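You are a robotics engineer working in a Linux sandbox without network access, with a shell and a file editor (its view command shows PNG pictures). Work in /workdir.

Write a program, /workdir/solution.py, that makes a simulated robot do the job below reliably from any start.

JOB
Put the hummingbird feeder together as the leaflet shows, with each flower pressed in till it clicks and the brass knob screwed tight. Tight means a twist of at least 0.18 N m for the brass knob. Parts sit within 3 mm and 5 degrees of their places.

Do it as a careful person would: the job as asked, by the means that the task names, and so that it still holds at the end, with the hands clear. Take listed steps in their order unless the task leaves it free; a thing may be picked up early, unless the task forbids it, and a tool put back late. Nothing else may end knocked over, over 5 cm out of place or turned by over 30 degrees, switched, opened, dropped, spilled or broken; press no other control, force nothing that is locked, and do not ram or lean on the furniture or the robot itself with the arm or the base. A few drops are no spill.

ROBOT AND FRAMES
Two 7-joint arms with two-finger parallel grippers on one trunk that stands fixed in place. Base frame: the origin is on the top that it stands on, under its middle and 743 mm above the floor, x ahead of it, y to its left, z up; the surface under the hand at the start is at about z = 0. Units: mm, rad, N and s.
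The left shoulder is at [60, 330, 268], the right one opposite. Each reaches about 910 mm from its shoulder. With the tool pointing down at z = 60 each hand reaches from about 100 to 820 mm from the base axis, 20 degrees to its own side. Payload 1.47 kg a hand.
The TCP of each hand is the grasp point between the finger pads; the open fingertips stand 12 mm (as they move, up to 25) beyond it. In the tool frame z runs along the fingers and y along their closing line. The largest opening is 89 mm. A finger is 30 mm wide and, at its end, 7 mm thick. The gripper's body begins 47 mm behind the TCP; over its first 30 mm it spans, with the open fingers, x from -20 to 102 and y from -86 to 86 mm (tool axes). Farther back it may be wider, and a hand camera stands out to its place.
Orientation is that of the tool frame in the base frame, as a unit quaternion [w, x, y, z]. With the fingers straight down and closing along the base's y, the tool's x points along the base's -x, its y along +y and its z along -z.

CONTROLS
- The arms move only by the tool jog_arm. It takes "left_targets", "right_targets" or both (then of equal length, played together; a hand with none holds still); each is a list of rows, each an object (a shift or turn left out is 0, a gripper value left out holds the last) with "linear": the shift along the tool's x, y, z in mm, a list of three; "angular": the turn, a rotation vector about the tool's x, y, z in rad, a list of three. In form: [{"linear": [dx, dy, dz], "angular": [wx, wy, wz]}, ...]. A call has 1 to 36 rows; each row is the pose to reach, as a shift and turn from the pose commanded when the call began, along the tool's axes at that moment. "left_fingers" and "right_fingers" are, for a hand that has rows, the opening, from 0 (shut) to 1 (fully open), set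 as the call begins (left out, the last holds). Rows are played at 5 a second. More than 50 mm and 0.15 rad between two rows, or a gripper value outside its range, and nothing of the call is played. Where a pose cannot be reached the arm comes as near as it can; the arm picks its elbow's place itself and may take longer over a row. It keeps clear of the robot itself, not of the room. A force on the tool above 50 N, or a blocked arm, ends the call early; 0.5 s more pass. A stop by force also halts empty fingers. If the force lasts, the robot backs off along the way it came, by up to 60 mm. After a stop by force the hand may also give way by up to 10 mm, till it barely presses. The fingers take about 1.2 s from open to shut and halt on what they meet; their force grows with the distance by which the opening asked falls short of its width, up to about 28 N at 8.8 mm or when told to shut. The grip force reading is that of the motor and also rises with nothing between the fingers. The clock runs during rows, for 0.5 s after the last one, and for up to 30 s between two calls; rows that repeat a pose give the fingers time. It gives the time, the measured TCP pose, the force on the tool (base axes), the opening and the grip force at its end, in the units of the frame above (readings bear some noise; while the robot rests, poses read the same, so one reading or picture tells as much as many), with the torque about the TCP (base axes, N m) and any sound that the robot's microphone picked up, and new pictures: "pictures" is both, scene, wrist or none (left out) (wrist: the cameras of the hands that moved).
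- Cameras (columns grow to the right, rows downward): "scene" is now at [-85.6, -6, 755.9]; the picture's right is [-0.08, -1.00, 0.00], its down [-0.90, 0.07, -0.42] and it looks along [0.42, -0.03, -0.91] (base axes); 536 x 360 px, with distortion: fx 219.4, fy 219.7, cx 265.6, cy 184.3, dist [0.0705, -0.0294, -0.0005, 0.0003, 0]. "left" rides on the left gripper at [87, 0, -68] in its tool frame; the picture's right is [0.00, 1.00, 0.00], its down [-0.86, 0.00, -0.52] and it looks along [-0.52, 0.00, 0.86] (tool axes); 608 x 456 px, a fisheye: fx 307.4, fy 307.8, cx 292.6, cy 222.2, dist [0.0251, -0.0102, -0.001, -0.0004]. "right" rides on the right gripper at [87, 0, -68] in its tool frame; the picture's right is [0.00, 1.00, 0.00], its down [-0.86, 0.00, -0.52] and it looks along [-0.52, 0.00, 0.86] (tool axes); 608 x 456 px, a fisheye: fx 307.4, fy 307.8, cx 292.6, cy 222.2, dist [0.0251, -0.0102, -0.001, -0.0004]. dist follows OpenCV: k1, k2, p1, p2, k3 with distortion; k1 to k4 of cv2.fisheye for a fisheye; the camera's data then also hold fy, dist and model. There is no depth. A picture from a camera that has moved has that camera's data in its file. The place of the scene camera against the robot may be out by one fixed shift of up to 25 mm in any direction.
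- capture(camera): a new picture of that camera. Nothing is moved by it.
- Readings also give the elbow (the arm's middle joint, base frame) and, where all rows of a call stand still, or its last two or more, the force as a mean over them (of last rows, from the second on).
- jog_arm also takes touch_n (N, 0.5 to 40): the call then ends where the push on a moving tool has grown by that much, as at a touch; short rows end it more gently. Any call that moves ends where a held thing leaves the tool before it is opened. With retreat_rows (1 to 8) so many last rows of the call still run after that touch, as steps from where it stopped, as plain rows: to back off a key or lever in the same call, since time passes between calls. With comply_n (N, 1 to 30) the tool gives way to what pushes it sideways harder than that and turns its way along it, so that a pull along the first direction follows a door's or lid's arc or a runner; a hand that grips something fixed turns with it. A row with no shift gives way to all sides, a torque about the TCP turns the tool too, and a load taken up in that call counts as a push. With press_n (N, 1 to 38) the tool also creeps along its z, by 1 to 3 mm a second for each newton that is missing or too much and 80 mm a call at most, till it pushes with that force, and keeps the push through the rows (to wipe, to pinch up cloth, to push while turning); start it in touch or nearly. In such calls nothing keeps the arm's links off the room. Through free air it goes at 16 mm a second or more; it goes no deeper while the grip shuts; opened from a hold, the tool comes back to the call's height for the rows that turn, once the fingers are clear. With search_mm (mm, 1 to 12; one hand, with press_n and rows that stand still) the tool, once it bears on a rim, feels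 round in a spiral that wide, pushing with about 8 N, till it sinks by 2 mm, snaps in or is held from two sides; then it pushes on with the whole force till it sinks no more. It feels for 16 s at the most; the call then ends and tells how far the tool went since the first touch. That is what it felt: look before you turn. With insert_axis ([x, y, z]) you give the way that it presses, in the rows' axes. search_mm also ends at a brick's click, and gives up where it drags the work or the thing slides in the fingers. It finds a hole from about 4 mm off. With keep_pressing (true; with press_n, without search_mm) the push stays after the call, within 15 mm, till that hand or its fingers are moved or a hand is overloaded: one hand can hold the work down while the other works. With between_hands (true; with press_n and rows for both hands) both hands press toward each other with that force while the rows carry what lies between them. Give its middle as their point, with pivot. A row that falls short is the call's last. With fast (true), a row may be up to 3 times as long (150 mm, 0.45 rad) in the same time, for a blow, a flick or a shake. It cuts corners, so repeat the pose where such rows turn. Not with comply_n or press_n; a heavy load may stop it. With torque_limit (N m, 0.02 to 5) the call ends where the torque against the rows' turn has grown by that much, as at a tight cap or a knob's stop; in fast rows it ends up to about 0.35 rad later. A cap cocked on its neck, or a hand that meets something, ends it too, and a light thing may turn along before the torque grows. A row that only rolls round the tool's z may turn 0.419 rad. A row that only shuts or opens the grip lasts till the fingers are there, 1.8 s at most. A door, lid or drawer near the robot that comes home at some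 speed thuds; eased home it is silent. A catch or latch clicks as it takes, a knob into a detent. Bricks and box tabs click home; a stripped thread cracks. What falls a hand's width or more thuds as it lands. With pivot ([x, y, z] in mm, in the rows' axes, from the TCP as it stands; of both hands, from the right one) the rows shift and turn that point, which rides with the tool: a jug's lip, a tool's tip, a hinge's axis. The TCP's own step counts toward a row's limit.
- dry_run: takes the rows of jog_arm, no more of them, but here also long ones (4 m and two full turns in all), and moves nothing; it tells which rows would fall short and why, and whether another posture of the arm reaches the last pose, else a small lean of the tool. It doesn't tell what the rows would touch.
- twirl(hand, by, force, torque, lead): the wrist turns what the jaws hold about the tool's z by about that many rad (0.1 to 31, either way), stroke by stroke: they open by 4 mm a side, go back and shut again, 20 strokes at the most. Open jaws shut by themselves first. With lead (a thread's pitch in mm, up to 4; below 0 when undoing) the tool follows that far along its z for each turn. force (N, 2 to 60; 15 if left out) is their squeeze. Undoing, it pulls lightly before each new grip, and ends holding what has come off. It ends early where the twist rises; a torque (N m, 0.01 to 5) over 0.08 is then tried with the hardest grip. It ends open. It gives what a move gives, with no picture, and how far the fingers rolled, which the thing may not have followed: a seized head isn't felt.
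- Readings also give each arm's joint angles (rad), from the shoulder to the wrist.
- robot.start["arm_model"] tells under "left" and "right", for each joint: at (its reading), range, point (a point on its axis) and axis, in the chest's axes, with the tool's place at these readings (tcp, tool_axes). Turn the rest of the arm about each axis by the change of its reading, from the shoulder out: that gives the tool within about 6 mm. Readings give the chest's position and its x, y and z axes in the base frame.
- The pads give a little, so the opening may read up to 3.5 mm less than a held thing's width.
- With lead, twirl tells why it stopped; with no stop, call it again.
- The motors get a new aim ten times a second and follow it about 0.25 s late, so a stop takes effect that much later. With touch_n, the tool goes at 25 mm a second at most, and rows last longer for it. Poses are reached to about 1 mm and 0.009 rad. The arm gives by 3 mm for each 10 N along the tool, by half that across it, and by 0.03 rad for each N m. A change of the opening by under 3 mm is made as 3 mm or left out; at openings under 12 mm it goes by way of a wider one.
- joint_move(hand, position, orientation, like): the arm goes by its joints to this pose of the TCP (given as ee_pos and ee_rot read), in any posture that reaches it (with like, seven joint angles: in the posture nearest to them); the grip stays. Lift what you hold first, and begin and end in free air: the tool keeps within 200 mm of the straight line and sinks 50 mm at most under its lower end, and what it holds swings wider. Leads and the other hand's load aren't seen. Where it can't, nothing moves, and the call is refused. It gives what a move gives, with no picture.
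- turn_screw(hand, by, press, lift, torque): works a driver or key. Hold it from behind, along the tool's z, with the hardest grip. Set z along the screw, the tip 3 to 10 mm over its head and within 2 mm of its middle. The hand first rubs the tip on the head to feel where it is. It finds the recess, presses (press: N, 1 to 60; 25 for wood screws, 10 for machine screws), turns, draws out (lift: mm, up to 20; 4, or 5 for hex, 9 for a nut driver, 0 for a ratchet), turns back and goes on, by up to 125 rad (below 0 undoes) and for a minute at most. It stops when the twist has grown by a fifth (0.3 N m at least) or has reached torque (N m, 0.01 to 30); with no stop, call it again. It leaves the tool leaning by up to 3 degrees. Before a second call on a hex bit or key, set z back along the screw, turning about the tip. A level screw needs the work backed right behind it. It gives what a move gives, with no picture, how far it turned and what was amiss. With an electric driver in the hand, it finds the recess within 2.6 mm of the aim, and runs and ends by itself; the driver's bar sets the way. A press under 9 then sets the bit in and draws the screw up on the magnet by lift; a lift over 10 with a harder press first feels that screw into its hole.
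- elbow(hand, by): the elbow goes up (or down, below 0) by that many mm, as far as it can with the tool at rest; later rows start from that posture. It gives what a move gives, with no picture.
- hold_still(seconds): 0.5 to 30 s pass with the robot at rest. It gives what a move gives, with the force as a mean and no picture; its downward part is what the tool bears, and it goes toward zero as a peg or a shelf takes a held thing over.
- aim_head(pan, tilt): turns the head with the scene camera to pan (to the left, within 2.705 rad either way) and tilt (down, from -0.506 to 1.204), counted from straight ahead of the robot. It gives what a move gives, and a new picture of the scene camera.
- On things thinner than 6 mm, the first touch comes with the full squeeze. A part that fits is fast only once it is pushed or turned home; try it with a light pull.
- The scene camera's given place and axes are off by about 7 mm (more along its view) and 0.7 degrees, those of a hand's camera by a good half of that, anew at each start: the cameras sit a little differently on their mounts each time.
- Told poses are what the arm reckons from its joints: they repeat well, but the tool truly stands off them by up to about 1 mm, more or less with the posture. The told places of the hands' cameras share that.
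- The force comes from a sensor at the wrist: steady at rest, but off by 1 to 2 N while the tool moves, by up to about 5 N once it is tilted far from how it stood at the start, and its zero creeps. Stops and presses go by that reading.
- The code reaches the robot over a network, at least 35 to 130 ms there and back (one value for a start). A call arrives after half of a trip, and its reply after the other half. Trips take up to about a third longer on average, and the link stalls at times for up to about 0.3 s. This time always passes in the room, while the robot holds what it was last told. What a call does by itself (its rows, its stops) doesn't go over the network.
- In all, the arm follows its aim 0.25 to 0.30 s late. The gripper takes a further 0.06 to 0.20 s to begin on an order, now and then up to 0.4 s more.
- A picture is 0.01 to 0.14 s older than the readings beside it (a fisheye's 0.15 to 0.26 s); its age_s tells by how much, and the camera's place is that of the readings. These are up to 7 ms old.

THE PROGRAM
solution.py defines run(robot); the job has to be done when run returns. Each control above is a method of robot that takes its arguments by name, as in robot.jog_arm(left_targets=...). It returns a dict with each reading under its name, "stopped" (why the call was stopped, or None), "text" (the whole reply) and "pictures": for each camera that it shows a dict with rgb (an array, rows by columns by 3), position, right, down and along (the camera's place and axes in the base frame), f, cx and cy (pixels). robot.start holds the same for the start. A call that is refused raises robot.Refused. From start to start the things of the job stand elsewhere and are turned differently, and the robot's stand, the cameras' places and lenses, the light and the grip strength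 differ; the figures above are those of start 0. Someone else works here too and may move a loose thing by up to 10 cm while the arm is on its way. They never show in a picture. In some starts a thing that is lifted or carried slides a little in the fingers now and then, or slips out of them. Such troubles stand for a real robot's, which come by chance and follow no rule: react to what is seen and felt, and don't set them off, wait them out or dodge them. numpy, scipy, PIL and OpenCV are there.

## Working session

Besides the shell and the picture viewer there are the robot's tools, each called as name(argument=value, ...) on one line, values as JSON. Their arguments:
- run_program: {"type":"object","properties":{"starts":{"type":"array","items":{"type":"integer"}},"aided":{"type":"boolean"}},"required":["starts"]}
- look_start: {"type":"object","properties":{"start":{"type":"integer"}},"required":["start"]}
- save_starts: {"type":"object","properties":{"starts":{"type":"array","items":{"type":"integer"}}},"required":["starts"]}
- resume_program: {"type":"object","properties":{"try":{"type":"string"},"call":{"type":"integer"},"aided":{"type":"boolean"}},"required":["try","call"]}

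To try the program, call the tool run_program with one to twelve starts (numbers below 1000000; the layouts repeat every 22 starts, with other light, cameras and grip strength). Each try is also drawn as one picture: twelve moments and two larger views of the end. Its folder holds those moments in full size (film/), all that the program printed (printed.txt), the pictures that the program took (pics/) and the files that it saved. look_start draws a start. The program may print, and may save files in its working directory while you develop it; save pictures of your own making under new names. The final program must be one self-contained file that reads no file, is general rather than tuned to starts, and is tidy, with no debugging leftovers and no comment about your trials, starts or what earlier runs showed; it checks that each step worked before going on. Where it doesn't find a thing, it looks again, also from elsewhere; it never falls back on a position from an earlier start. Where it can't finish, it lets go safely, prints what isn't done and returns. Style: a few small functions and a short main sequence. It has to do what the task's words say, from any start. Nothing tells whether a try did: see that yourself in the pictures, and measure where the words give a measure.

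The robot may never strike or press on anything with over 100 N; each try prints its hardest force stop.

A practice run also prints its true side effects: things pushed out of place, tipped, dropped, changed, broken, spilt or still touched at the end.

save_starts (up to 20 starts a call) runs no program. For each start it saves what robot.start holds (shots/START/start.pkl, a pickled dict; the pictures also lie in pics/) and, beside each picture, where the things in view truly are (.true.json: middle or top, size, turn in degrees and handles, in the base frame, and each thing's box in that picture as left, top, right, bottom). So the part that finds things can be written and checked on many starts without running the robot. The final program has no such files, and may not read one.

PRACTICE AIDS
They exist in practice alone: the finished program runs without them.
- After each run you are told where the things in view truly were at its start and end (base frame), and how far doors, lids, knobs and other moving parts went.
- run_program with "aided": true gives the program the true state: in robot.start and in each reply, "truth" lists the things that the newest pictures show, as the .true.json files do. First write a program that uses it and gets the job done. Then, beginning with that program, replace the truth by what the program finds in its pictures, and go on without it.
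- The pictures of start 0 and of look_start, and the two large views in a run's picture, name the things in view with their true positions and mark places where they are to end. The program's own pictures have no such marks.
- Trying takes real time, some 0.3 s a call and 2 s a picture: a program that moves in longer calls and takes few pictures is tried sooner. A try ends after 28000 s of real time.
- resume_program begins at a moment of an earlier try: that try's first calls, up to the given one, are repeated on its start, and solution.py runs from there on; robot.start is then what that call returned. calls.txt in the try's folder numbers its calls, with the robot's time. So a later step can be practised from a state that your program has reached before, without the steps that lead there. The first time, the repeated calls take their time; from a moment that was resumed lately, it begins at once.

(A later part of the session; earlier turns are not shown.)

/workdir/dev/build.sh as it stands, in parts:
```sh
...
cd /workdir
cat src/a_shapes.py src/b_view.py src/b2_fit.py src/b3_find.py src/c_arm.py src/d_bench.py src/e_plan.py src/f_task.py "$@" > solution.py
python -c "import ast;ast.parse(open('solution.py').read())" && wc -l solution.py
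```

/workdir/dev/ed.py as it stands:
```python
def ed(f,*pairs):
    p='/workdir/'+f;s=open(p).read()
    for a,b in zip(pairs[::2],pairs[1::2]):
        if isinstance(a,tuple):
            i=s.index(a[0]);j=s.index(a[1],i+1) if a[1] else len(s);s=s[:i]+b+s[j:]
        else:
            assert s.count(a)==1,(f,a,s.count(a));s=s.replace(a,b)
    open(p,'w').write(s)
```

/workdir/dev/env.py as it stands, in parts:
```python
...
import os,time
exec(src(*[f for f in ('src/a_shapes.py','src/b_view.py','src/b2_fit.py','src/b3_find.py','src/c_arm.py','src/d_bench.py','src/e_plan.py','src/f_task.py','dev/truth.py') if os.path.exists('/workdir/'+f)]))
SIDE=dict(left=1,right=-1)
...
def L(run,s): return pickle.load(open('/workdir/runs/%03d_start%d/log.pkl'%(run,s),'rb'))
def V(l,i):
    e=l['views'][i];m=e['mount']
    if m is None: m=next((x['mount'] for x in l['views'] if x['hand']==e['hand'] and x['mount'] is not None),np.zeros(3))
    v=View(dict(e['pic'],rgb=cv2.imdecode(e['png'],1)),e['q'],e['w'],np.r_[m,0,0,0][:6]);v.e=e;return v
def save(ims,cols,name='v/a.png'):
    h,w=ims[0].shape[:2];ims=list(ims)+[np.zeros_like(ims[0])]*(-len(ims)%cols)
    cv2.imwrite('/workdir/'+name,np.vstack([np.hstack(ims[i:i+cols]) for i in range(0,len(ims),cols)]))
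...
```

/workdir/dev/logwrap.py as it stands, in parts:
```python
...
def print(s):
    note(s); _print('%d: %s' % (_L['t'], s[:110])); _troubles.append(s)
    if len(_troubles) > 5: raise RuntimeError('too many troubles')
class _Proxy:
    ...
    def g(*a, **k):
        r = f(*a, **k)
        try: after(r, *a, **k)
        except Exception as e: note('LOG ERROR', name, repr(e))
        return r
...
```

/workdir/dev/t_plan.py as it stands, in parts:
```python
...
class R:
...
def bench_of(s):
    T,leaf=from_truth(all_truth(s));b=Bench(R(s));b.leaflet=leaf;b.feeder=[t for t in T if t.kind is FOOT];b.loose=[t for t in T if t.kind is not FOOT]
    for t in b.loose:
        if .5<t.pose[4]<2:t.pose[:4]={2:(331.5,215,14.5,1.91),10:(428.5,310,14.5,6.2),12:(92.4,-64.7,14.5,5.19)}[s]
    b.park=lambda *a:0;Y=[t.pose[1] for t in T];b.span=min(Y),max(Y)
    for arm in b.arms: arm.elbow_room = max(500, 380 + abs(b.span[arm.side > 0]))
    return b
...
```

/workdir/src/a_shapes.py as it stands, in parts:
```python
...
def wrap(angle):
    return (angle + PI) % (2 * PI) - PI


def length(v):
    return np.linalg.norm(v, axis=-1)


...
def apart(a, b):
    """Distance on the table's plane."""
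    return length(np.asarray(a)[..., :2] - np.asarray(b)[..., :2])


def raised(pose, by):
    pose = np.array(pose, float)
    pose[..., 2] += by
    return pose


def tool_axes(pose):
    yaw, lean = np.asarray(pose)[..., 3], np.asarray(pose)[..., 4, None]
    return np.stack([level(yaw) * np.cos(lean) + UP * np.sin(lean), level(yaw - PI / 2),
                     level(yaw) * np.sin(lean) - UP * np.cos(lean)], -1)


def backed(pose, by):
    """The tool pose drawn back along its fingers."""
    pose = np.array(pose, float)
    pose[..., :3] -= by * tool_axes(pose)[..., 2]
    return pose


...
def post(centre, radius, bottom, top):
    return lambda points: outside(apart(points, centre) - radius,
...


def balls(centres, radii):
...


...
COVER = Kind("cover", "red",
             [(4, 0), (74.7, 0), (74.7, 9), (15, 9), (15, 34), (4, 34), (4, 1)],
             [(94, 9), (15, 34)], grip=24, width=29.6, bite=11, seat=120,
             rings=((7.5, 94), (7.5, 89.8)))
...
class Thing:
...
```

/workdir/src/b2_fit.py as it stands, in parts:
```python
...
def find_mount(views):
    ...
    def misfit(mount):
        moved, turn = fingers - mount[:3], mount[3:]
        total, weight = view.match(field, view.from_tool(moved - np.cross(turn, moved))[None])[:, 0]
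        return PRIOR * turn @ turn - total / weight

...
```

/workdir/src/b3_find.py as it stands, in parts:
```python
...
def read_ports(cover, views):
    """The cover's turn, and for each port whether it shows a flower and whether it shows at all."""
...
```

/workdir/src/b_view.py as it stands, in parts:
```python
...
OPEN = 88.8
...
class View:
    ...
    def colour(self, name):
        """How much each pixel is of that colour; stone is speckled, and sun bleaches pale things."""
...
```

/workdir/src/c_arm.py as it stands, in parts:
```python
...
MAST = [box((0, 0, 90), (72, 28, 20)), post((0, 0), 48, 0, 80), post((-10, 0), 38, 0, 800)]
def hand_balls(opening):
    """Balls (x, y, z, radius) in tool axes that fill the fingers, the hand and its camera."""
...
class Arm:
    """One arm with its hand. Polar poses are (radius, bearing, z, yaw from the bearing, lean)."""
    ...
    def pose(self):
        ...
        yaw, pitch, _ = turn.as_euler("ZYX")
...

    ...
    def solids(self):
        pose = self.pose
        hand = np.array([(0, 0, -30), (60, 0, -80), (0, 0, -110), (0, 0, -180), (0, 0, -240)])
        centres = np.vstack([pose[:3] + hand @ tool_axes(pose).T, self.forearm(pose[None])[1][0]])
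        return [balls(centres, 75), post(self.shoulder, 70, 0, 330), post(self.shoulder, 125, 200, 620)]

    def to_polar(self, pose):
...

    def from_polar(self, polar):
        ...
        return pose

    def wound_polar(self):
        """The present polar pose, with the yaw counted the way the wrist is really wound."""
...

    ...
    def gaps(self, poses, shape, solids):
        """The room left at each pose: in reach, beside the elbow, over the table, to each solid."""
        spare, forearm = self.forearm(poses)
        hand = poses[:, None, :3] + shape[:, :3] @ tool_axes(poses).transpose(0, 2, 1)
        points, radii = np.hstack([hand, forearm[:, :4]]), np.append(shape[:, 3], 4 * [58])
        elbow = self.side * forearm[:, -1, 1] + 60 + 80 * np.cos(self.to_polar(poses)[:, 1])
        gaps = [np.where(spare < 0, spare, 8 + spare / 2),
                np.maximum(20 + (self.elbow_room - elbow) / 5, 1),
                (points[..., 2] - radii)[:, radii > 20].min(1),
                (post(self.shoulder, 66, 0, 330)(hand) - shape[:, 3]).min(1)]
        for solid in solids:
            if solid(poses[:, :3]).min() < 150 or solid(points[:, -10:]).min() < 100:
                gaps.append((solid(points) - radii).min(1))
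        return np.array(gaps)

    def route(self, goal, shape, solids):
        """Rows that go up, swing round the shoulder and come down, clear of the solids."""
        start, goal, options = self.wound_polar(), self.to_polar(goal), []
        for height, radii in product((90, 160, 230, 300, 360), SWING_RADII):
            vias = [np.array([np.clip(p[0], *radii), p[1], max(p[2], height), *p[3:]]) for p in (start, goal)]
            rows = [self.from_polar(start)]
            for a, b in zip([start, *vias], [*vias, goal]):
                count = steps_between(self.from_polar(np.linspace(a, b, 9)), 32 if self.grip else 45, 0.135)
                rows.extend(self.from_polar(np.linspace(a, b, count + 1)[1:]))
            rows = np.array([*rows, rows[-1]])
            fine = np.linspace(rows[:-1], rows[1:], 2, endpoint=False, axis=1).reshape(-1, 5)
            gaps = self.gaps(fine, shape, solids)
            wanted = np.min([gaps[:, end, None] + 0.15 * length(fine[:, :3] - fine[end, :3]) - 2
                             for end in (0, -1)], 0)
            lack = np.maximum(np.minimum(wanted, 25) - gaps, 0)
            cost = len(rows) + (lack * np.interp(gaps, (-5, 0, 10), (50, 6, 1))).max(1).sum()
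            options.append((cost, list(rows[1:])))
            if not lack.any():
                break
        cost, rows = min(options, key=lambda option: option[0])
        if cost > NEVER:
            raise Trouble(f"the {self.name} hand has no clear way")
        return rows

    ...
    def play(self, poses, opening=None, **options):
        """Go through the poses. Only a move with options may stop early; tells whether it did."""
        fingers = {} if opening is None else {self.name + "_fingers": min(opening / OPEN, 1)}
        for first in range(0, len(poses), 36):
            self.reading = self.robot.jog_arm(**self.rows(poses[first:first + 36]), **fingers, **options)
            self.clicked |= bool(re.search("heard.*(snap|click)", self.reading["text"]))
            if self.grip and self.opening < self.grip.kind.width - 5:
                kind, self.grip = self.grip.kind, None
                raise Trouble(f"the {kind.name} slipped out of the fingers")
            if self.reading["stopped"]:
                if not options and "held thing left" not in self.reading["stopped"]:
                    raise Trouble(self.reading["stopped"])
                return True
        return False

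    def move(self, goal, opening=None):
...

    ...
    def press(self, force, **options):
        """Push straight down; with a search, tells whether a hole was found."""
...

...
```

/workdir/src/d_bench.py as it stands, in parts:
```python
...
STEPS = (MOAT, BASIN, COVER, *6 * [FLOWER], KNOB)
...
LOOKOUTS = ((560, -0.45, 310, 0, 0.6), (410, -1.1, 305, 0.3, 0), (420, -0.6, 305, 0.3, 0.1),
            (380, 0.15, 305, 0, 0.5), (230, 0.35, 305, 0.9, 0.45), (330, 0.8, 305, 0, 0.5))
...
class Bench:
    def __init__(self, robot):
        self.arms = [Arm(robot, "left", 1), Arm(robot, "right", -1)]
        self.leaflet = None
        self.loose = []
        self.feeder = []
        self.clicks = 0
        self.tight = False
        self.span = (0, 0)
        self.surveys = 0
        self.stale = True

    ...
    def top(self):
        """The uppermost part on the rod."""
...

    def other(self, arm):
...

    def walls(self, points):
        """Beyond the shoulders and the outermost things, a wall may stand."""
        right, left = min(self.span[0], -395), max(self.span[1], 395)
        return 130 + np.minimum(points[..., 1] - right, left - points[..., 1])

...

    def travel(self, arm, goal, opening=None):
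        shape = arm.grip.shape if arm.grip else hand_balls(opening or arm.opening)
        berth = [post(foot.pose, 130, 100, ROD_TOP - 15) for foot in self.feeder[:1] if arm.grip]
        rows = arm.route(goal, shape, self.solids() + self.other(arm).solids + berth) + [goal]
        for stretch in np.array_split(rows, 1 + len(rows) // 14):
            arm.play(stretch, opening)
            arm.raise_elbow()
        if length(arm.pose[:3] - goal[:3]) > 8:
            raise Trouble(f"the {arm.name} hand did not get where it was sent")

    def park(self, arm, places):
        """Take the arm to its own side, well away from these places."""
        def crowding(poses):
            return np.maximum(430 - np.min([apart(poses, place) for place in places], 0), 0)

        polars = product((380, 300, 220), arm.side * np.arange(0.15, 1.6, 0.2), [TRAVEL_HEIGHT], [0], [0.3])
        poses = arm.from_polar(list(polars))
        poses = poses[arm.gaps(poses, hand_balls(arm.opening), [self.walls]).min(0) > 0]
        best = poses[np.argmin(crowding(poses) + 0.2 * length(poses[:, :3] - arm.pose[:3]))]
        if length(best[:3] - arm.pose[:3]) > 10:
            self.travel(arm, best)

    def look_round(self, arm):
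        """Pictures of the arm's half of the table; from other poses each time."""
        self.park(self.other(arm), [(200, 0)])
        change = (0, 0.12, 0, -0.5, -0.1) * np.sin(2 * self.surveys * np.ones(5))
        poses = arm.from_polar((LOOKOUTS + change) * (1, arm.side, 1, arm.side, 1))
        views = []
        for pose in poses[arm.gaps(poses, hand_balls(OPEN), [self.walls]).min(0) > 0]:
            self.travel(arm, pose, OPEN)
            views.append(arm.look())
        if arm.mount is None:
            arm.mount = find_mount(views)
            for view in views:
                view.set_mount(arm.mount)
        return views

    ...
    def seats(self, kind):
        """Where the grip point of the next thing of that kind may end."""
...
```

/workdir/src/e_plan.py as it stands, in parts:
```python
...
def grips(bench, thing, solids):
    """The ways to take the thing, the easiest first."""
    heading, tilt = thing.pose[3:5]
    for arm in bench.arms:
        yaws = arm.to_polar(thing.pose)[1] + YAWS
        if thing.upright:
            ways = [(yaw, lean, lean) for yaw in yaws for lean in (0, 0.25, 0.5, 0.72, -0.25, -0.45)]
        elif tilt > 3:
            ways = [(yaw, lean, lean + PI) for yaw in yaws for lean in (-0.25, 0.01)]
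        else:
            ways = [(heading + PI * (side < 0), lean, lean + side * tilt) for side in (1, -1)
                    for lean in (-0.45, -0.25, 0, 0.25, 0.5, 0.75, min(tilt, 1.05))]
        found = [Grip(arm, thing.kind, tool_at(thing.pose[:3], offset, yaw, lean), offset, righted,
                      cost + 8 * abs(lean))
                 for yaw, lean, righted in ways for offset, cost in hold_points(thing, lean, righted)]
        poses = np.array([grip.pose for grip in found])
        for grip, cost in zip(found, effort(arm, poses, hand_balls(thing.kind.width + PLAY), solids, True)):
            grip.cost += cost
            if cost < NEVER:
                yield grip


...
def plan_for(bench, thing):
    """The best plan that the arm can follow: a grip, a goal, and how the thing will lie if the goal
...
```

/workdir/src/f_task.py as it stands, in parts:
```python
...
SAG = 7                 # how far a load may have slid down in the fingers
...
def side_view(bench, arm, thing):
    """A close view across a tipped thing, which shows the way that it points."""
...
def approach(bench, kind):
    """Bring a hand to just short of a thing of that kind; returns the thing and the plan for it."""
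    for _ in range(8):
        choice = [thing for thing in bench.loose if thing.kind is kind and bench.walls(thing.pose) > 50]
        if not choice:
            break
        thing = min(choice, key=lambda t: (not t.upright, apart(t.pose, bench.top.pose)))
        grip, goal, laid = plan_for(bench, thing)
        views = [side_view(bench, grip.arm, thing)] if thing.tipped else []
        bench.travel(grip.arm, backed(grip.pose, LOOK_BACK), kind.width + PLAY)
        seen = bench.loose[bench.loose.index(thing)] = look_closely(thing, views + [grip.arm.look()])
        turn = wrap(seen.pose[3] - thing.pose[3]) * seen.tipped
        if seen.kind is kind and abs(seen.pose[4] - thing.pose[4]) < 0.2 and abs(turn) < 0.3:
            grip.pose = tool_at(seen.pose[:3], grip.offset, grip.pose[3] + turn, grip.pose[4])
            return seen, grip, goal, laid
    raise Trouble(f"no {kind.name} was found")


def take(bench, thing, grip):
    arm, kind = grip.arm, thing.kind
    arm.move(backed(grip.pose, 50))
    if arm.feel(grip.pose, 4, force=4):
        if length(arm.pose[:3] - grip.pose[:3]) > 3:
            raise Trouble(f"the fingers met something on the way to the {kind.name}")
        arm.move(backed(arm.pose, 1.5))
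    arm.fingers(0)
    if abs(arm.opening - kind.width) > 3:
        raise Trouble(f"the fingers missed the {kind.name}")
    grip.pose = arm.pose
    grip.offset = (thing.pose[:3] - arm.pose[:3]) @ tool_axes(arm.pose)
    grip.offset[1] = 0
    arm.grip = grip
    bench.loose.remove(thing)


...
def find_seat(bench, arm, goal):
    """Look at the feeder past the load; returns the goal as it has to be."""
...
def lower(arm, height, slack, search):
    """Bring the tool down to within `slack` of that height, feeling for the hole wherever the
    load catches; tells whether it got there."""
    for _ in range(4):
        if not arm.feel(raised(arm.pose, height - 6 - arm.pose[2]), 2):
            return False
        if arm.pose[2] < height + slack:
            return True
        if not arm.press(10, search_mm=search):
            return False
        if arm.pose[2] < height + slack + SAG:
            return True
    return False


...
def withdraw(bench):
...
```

```bash
cd /workdir && export OMP_NUM_THREADS=1 && cat > /tmp/e.py <<'E'
exec(open('/workdir/dev/ed.py').read())
ed('src/b2_fit.py','PRIOR * turn','100 * turn')
ed('src/f_task.py',
('        if arm.pose[2] < height + slack:\n','        if arm.pose[2] < height + slack + SAG'),
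'''        caught = arm.pose[2]
        if caught < height + slack:
            return True
        if not arm.press(10, search_mm=search) and arm.pose[2] > caught - 5:
            return False
''')
E
python /tmp/e.py; cat > /tmp/t7.py <<'E'
exec(open('/workdir/dev/env.py').read())
l=L(12,2);v=V(l,73);print(v.opening)
c=Thing(COVER,np.array([236.9,-226.4,144,0,0,np.radians(34)]))
print(read_ports(c,[v]))
a=v.picture['rgb'][...,::-1].copy();b=np.uint8(np.dstack([v.free*120,v.colour('yellow')*255,v.colour('red')*255]))
save([a,b],2)
E
python /tmp/t7.py
```

```text
61.2
(np.float64(0.6021385919380438), array([ True,  True, False, False, False,  True]), array([ True,  True,  True,  True,  True,  True]))
```

View /workdir/v/a.png

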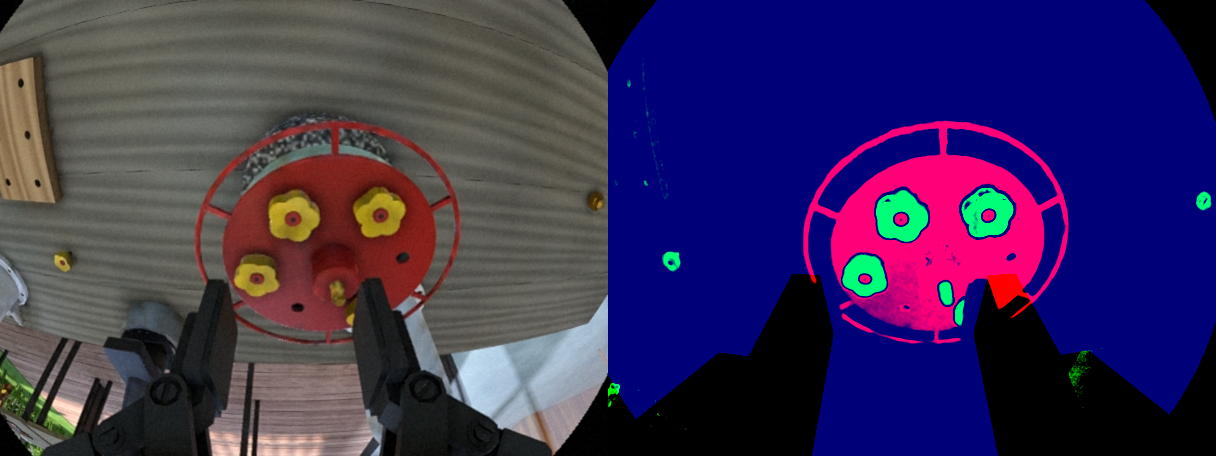

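```bash
cd /workdir && export OMP_NUM_THREADS=1 && cat > /tmp/e.py <<'E'
exec(open('/workdir/dev/ed.py').read())
ed('src/c_arm.py',
'''        fingers = {} if opening is None else {self.name + "_fingers": min(opening / OPEN, 1)}
''','''        fingers = {} if opening is None else {self.name + "_fingers": min(opening / OPEN, 1)}
        if fingers and len(poses) > 1:
            poses = [*poses, *[poses[-1]] * (int(abs(opening - self.opening) / 13) + 2 - len(poses))]
''')
E
python /tmp/e.py; cat > dev/t_route.py <<'E'
exec(open('/workdir/dev/t_plan.py').read().split("if __name__")[0])
def setpose(arm,p,wound):
    r=dict(arm.reading);n=arm.name;r[n+'_ee_pos']=list(p[:3]);r[n+'_ee_rot']=list(np.roll(Rotation.from_matrix(tool_axes(p)).as_quat(),1));r[n+'_joint angles']=[0]*6+[arm.side*wound];arm.reading=r
def play(arm,poses,opening=None,**o):
    for p in poses:
        w=arm.wound_polar()[3];setpose(arm,p,w+wrap(arm.to_polar(np.array(p))[3]-w))
    if opening is not None: arm.reading[arm.name+'_width']=opening
Arm.play=play;Arm.raise_elbow=lambda s:0;Arm.look=lambda s:None
r0=Arm.route;OUT=[]
def route(arm,goal,shape,solids):
    try:R=np.array(r0(arm,goal,shape,solids))
    except Trouble: OUT.append('NOWAY %s %s->%s'%(arm.name[0],arm.pose[:3].round(),goal[:3].round()));return [goal]
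    fine=np.linspace(R[:-1],R[1:],3,axis=1).reshape(-1,5) if len(R)>1 else R
    for n,S in (('leaf',[b.leaflet.solid]),('mast',MAST),('things',[x for t in b.loose+b.feeder for x in t.solids]),('arm',b.other(arm).solids),('wall',[b.walls]),('own',[])):
        G=arm.gaps(fine,shape,S);G=G[4:] if S else G[[0,3]]
        if len(G) and G.min()<(3 if n in('wall','own','arm') else 8) : OUT.append('%s %s%.0f(%.0f,%.0f)'%(arm.name[0],n,G.min(),G[:,0].min(),G[:,-1].min()))
    return list(R)
Arm.route=route
for s in map(int,sys.argv[1:]):
    b=bench_of(s);del b.park;OUT.clear();t0=time.time()
    if not b.feeder or not b.leaflet: continue
    for a in b.arms:a.mount=np.zeros(6)
    def survey():
        b.surveys+=1
        for a in b.arms:b.look_round(a)
    survey()
    for i,k in enumerate(STEPS):
        c=[t for t in b.loose if t.kind is k]
        if not c:
            if i<3:b.feeder.append(Thing(k,np.array([*b.seats(k)[0],0,0,0])))
            continue
        t=min(c,key=lambda t:(not t.upright,apart(t.pose,b.top.pose)))
        for n in range(4):
            try:g,goal,laid=plan_for(b,t)
            except Trouble as e:OUT.append('!!FAIL %s'%k.name);b.loose.remove(t);break
            a=g.arm
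            if t.tipped:side_view(b,a,t)
            b.travel(a,backed(g.pose,70),k.width+12);a.move(g.pose);a.grip=g;b.loose.remove(t)
            if laid:b.travel(a,raised(goal,40));a.grip=None;a.move(backed(goal,70));b.loose.append(laid);t=laid
            else:
                try:find_seat(b,a,goal)
                except AttributeError:pass
                a.grip=None;a.move(raised(goal,233-goal[2]),OPEN);b.feeder.append(Thing(k,np.array([*(goal[:3]+tool_axes(goal)@g.offset),0,0,0])));break
        if i in(0,2,5,8):survey()
    withdraw(b);print(s,'%.0fs'%(time.time()-t0),' '.join(OUT))
E
python dev/t_route.py $(seq 0 10) > /tmp/o0 2>&1 & python dev/t_route.py $(seq 11 21) > /tmp/o1 2>&1; wait; cat /tmp/o0 /tmp/o1 | cut -c1-330
```

```text
0 5s NOWAY l [ 258. -325.   38.]->[240.   3. 222.] r arm-36(449,-36) r arm-31(-31,302) l arm-6(-6,459)
1 5s r arm-6(466,-6)
2 4s l arm-31(-31,366)
3 4s l arm-14(-14,459) l arm-25(-25,477) r wall-5(-2,19)
4 6s r arm-24(438,-23) r arm3(3,379) r arm-21(364,-21)
5 7s l arm-27(439,-27) l arm-8(-8,279)
6 4s NOWAY r [290. -50.  39.]->[ 285. -337.  223.] r arm-27(454,-27) r arm-7(-7,382)
7 5s 
8 5s l mast4(184,4) l arm-41(241,-41) l mast3(3,76) l arm-16(-16,21)
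9 4s l arm-91(437,-91) l arm-75(-75,28) l own-13(66,-13) r arm-11(501,-11)
10 4s NOWAY l [300. 125.  39.]->[160. -50. 223.] r wall0(114,0)
11 4s l arm-20(-20,366)
12 6s NOWAY r [ 795. -116.   41.]->[ 514. -249.  225.] r arm-1(434,-1) l arm-10(100,-10) l things5(5,37)
14 4s 
15 3s NOWAY r [ 383. -478.   38.]->[ 300. -390.  222.] r arm-1(436,-1)
16 2s r wall-65(-65,18) l mast-4(7,88) NOWAY l [ 388. -153.   39.]->[267. -85. 223.]
17 6s l arm3(3,471) r mast-4(1,215) r arm2(477,2) l arm-51(408,-51) l arm-68(-68,361)
18 5s r things6(286,57) r arm-28(411,-28) r mast-0(25,206) r arm-12(-12,344)
19 4s l arm3(436,3) r arm-44(398,-44) r arm-23(-23,352) r arm-42(364,-34) r arm-32(-32,381) r things5(5,31)
20 7s NOWAY l [821.  60.  42.]->[436. -60. 226.] r arm-17(466,-17) NOWAY r [295. -66.  59.]->[ 248. -445.  305.]
21 6s NOWAY r [842. -49.  42.]->[ 542. -273.  226.] r arm-18(428,-18)
```

```bash
cd /workdir && export OMP_NUM_THREADS=1 && cat > /tmp/e.py <<'E'
exec(open('/workdir/dev/ed.py').read())
ed('src/c_arm.py',
'''    def route(self, goal, shape, solids):
        """Rows that go up, swing round the shoulder and come down, clear of the solids."""''',
'''    def route(self, goal, shape, solids, berths):
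        """Rows that go up, swing round the shoulder and come down, clear of the solids and,
        where that is easy, of the berths."""''',
'''            gaps = self.gaps(fine, shape, solids)
''','''            gaps = np.vstack([self.gaps(fine, shape, solids), np.maximum(self.gaps(fine, shape, berths), 5)])
''',
'''        return [balls(centres, 75), post(self.shoulder, 70, 0, 330), post(self.shoulder, 125, 200, 620)]
''','''        return [balls(centres, 75)]
''',
'''        for solid in solids:
            if solid(poses''','''        across = self.shoulder * (1, -1, 1)
        for solid in (*solids, post(across, 66, 0, 330), post(across, 100, 200, 620)):
            if solid(poses''')
ed('src/d_bench.py','self.other(arm).solids + berth)','self.other(arm).solids, berth)')
ed('dev/t_route.py','def route(arm,goal,shape,solids):','def route(arm,goal,shape,solids,bb):','r0(arm,goal,shape,solids)','r0(arm,goal,shape,solids,bb)',
"G[:,0].min(),G[:,-1].min()))","G[:,0].min(),G[:,-1].min())+(str(np.r_[arm.pose[:3],goal[:3]].astype(int)) if G.min()<-8 else ''))")
E
python /tmp/e.py;python dev/t_route.py $(seq 0 10) > /tmp/o0 2>&1 & python dev/t_route.py $(seq 11 21) > /tmp/o1 2>&1; wait; cat /tmp/o0 /tmp/o1 | cut -c1-330
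```

```text
0 5s 
1 4s 
2 5s 
3 3s r wall-5(-2,19)
4 5s r arm-4(463,-4)
5 6s l things6(7,31)
6 5s 
7 4s 
8 4s 
9 4s 
10 3s r wall0(114,0)
11 4s 
12 5s 
14 3s 
15 3s 
16 3s r wall-65(-65,18)[ 237 -689  298  182 -603  305] l mast-8(7,17)
17 5s r mast-4(1,215)
18 4s 
19 5s NOWAY r [ 108. -545.  305.]->[226. 375. 105.] r things4(20,37) r things5(5,31)
20 7s NOWAY r [295. -66.  59.]->[ 248. -445.  305.]
21 6s 
```

```bash
cd /workdir && export OMP_NUM_THREADS=1 && python - <<'E'
s=open('/workdir/dev/t_route.py').read()
s=s.replace("    except Trouble: OUT","""    except Trouble:
        g0=Arm.gaps;C=[]
        def g1(s,p,sh,so):
            G=g0(s,p,sh,so)
            if len(so)>1:C.append((G.min(),'n%d z%d'%(len(p)//2,p[:,2].max()),[(i,G[i].min().round(),p[G[i].argmin()].round(1).tolist()) for i in range(len(G)) if G[i].min()<0],len(G)))
            return G
        Arm.gaps=g1
        try:r0(arm,goal,shape,solids,bb)
        except Trouble:pass
        Arm.gaps=g0;print(arm.wound_polar(),arm.to_polar(goal),b.other(arm).pose,b.top.pose[:2]);[print(str(c).replace('np.float64','')) for c in sorted(C)[::-1][:3]]
        OUT""")
open('/tmp/t8.py','w').write(s)
E
python /tmp/t8.py 19 20 | cut -c1-260; python dev/t_plan.py 19 | cut -c1-200
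```

```text
[220.    -1.35 305.     0.     0.3 ] [724.28   1.34 105.31   0.77   0.25] [435.73 386.79 305.     0.15   0.3 ] [ 311. -201.]
((-11.646371838495497), 'n46 z305', [(4, (-12.0), [181.1, -567.8, 291.5, -1.0, 0.3])], 11)
((-11.646371838495497), 'n44 z305', [(4, (-12.0), [181.1, -567.8, 286.4, -1.0, 0.3]), (5, (-6.0), [564.8, -115.7, 175.0, 0.9, 0.3])], 11)
((-18.762049868799252), 'n41 z305', [(4, (-3.0), [156.6, -556.4, 291.5, -1.1, 0.3]), (14, (-19.0), [199.7, 263.8, 105.3, 2.1, 0.2])], 15)
19 6s NOWAY r [ 108. -545.  305.]->[226. 375. 105.] r things4(20,37) r things5(5,31)
[353.37   0.84  58.62   0.     1.08] [220.    -0.55 305.     0.     0.3 ] [341.81 432.87 305.     0.35   0.3 ] [567. -26.]
((-11.858627792050157), 'n22 z360', [(0, (-12.0), [295.3, -66.3, 209.3, 0.8, 1.1]), (4, (-4.0), [290.2, -471.1, 360.0, -0.5, 0.3])], 7)
((-11.858627792050157), 'n22 z360', [(0, (-12.0), [295.3, -66.3, 209.3, 0.8, 1.1])], 7)
((-11.858627792050157), 'n22 z360', [(0, (-12.0), [295.3, -66.3, 209.3, 0.8, 1.1])], 7)
20 7s NOWAY r [295. -66.  59.]->[ 248. -445.  305.]
19 3s r1 r1 r1 l38 r30 r37 r42 l45 r48 
   brass knob0@454,-208 r r412 y0.5 l0.00 c32/34 [ 0. 20.] -> r282 y0.0 l0.00  
```

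```bash
cd /workdir && export OMP_NUM_THREADS=1 && cat > /tmp/e.py <<'E'
exec(open('/workdir/dev/ed.py').read())
ed('src/c_arm.py',
'''            vias = [np.array([np.clip(p[0], *radii), p[1], max(p[2], height), *p[3:]]) for p in (start, goal)]
''','''            vias = np.clip([start, goal], (radii[0], -9, height, -9, -9), (radii[1], 9, 999, 9, 0.75))
''')
ed('src/d_bench.py','return 130 + np.minimum','return 160 + np.minimum',
'        self.clicks = 0\n','        self.tried = []\n        self.clicks = 0\n',
'    def travel(self','''    def in_the_open(self, arm, polars):
        """Those of these poses that are in reach and well clear of the walls."""
        poses = arm.from_polar(polars)
        return poses[arm.gaps(poses, hand_balls(OPEN), [lambda p: self.walls(p) - 30]).min(0) > 0]

    def travel(self''',
'''        poses = arm.from_polar(list(polars))
        poses = poses[arm.gaps(poses, hand_balls(arm.opening), [self.walls]).min(0) > 0]
''','''        poses = self.in_the_open(arm, list(polars))
''',
'''        poses = arm.from_polar((LOOKOUTS + change) * (1, arm.side, 1, arm.side, 1))
        views = []
        for pose in poses[arm.gaps(poses, hand_balls(OPEN), [self.walls]).min(0) > 0]:
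''','''        views = []
        for pose in self.in_the_open(arm, (LOOKOUTS + change) * (1, arm.side, 1, arm.side, 1)):
''')
ed('src/f_task.py','bench.walls(thing.pose) > 50','bench.walls(thing.pose) > 80',
'''    arm, kind = grip.arm, thing.kind
    arm.move(backed''','''    arm, kind = grip.arm, thing.kind
    bench.tried.append(grip)
    arm.move(backed''')
ed('src/e_plan.py','''            grip.cost += cost
''','''            again = [length((old.pose - grip.pose) * (1, 1, 1, 60, 150)) < 30 for old in bench.tried]
            grip.cost += cost + 25 * sum(again)
''','"""The ways to take the thing, the easiest first."""','"""The ways to take the thing; one that has been tried before costs more."""')
E
python /tmp/e.py;python dev/t_route.py $(seq 0 10) > /tmp/o0 2>&1 & python dev/t_route.py $(seq 11 21) > /tmp/o1 2>&1; wait; cat /tmp/o0 /tmp/o1 | cut -c1-330 | grep -v "s $"; sed -i 's/> 1100/> 1300/' dev/logwrap.py; dev/build.sh dev/logwrap.py; python dev/names.py
```

```text
4 5s r arm-4(463,-4)
5 6s l things6(7,31)
16 2s r wall-35(-35,48)[ 237 -689  298  182 -603  305] l mast-8(7,17)
17 3s r mast-4(1,215)
19 4s r arm2(390,26) r things4(20,37) r things5(5,31)
1371 solution.py
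UNDEFINED top self
unused: []
```

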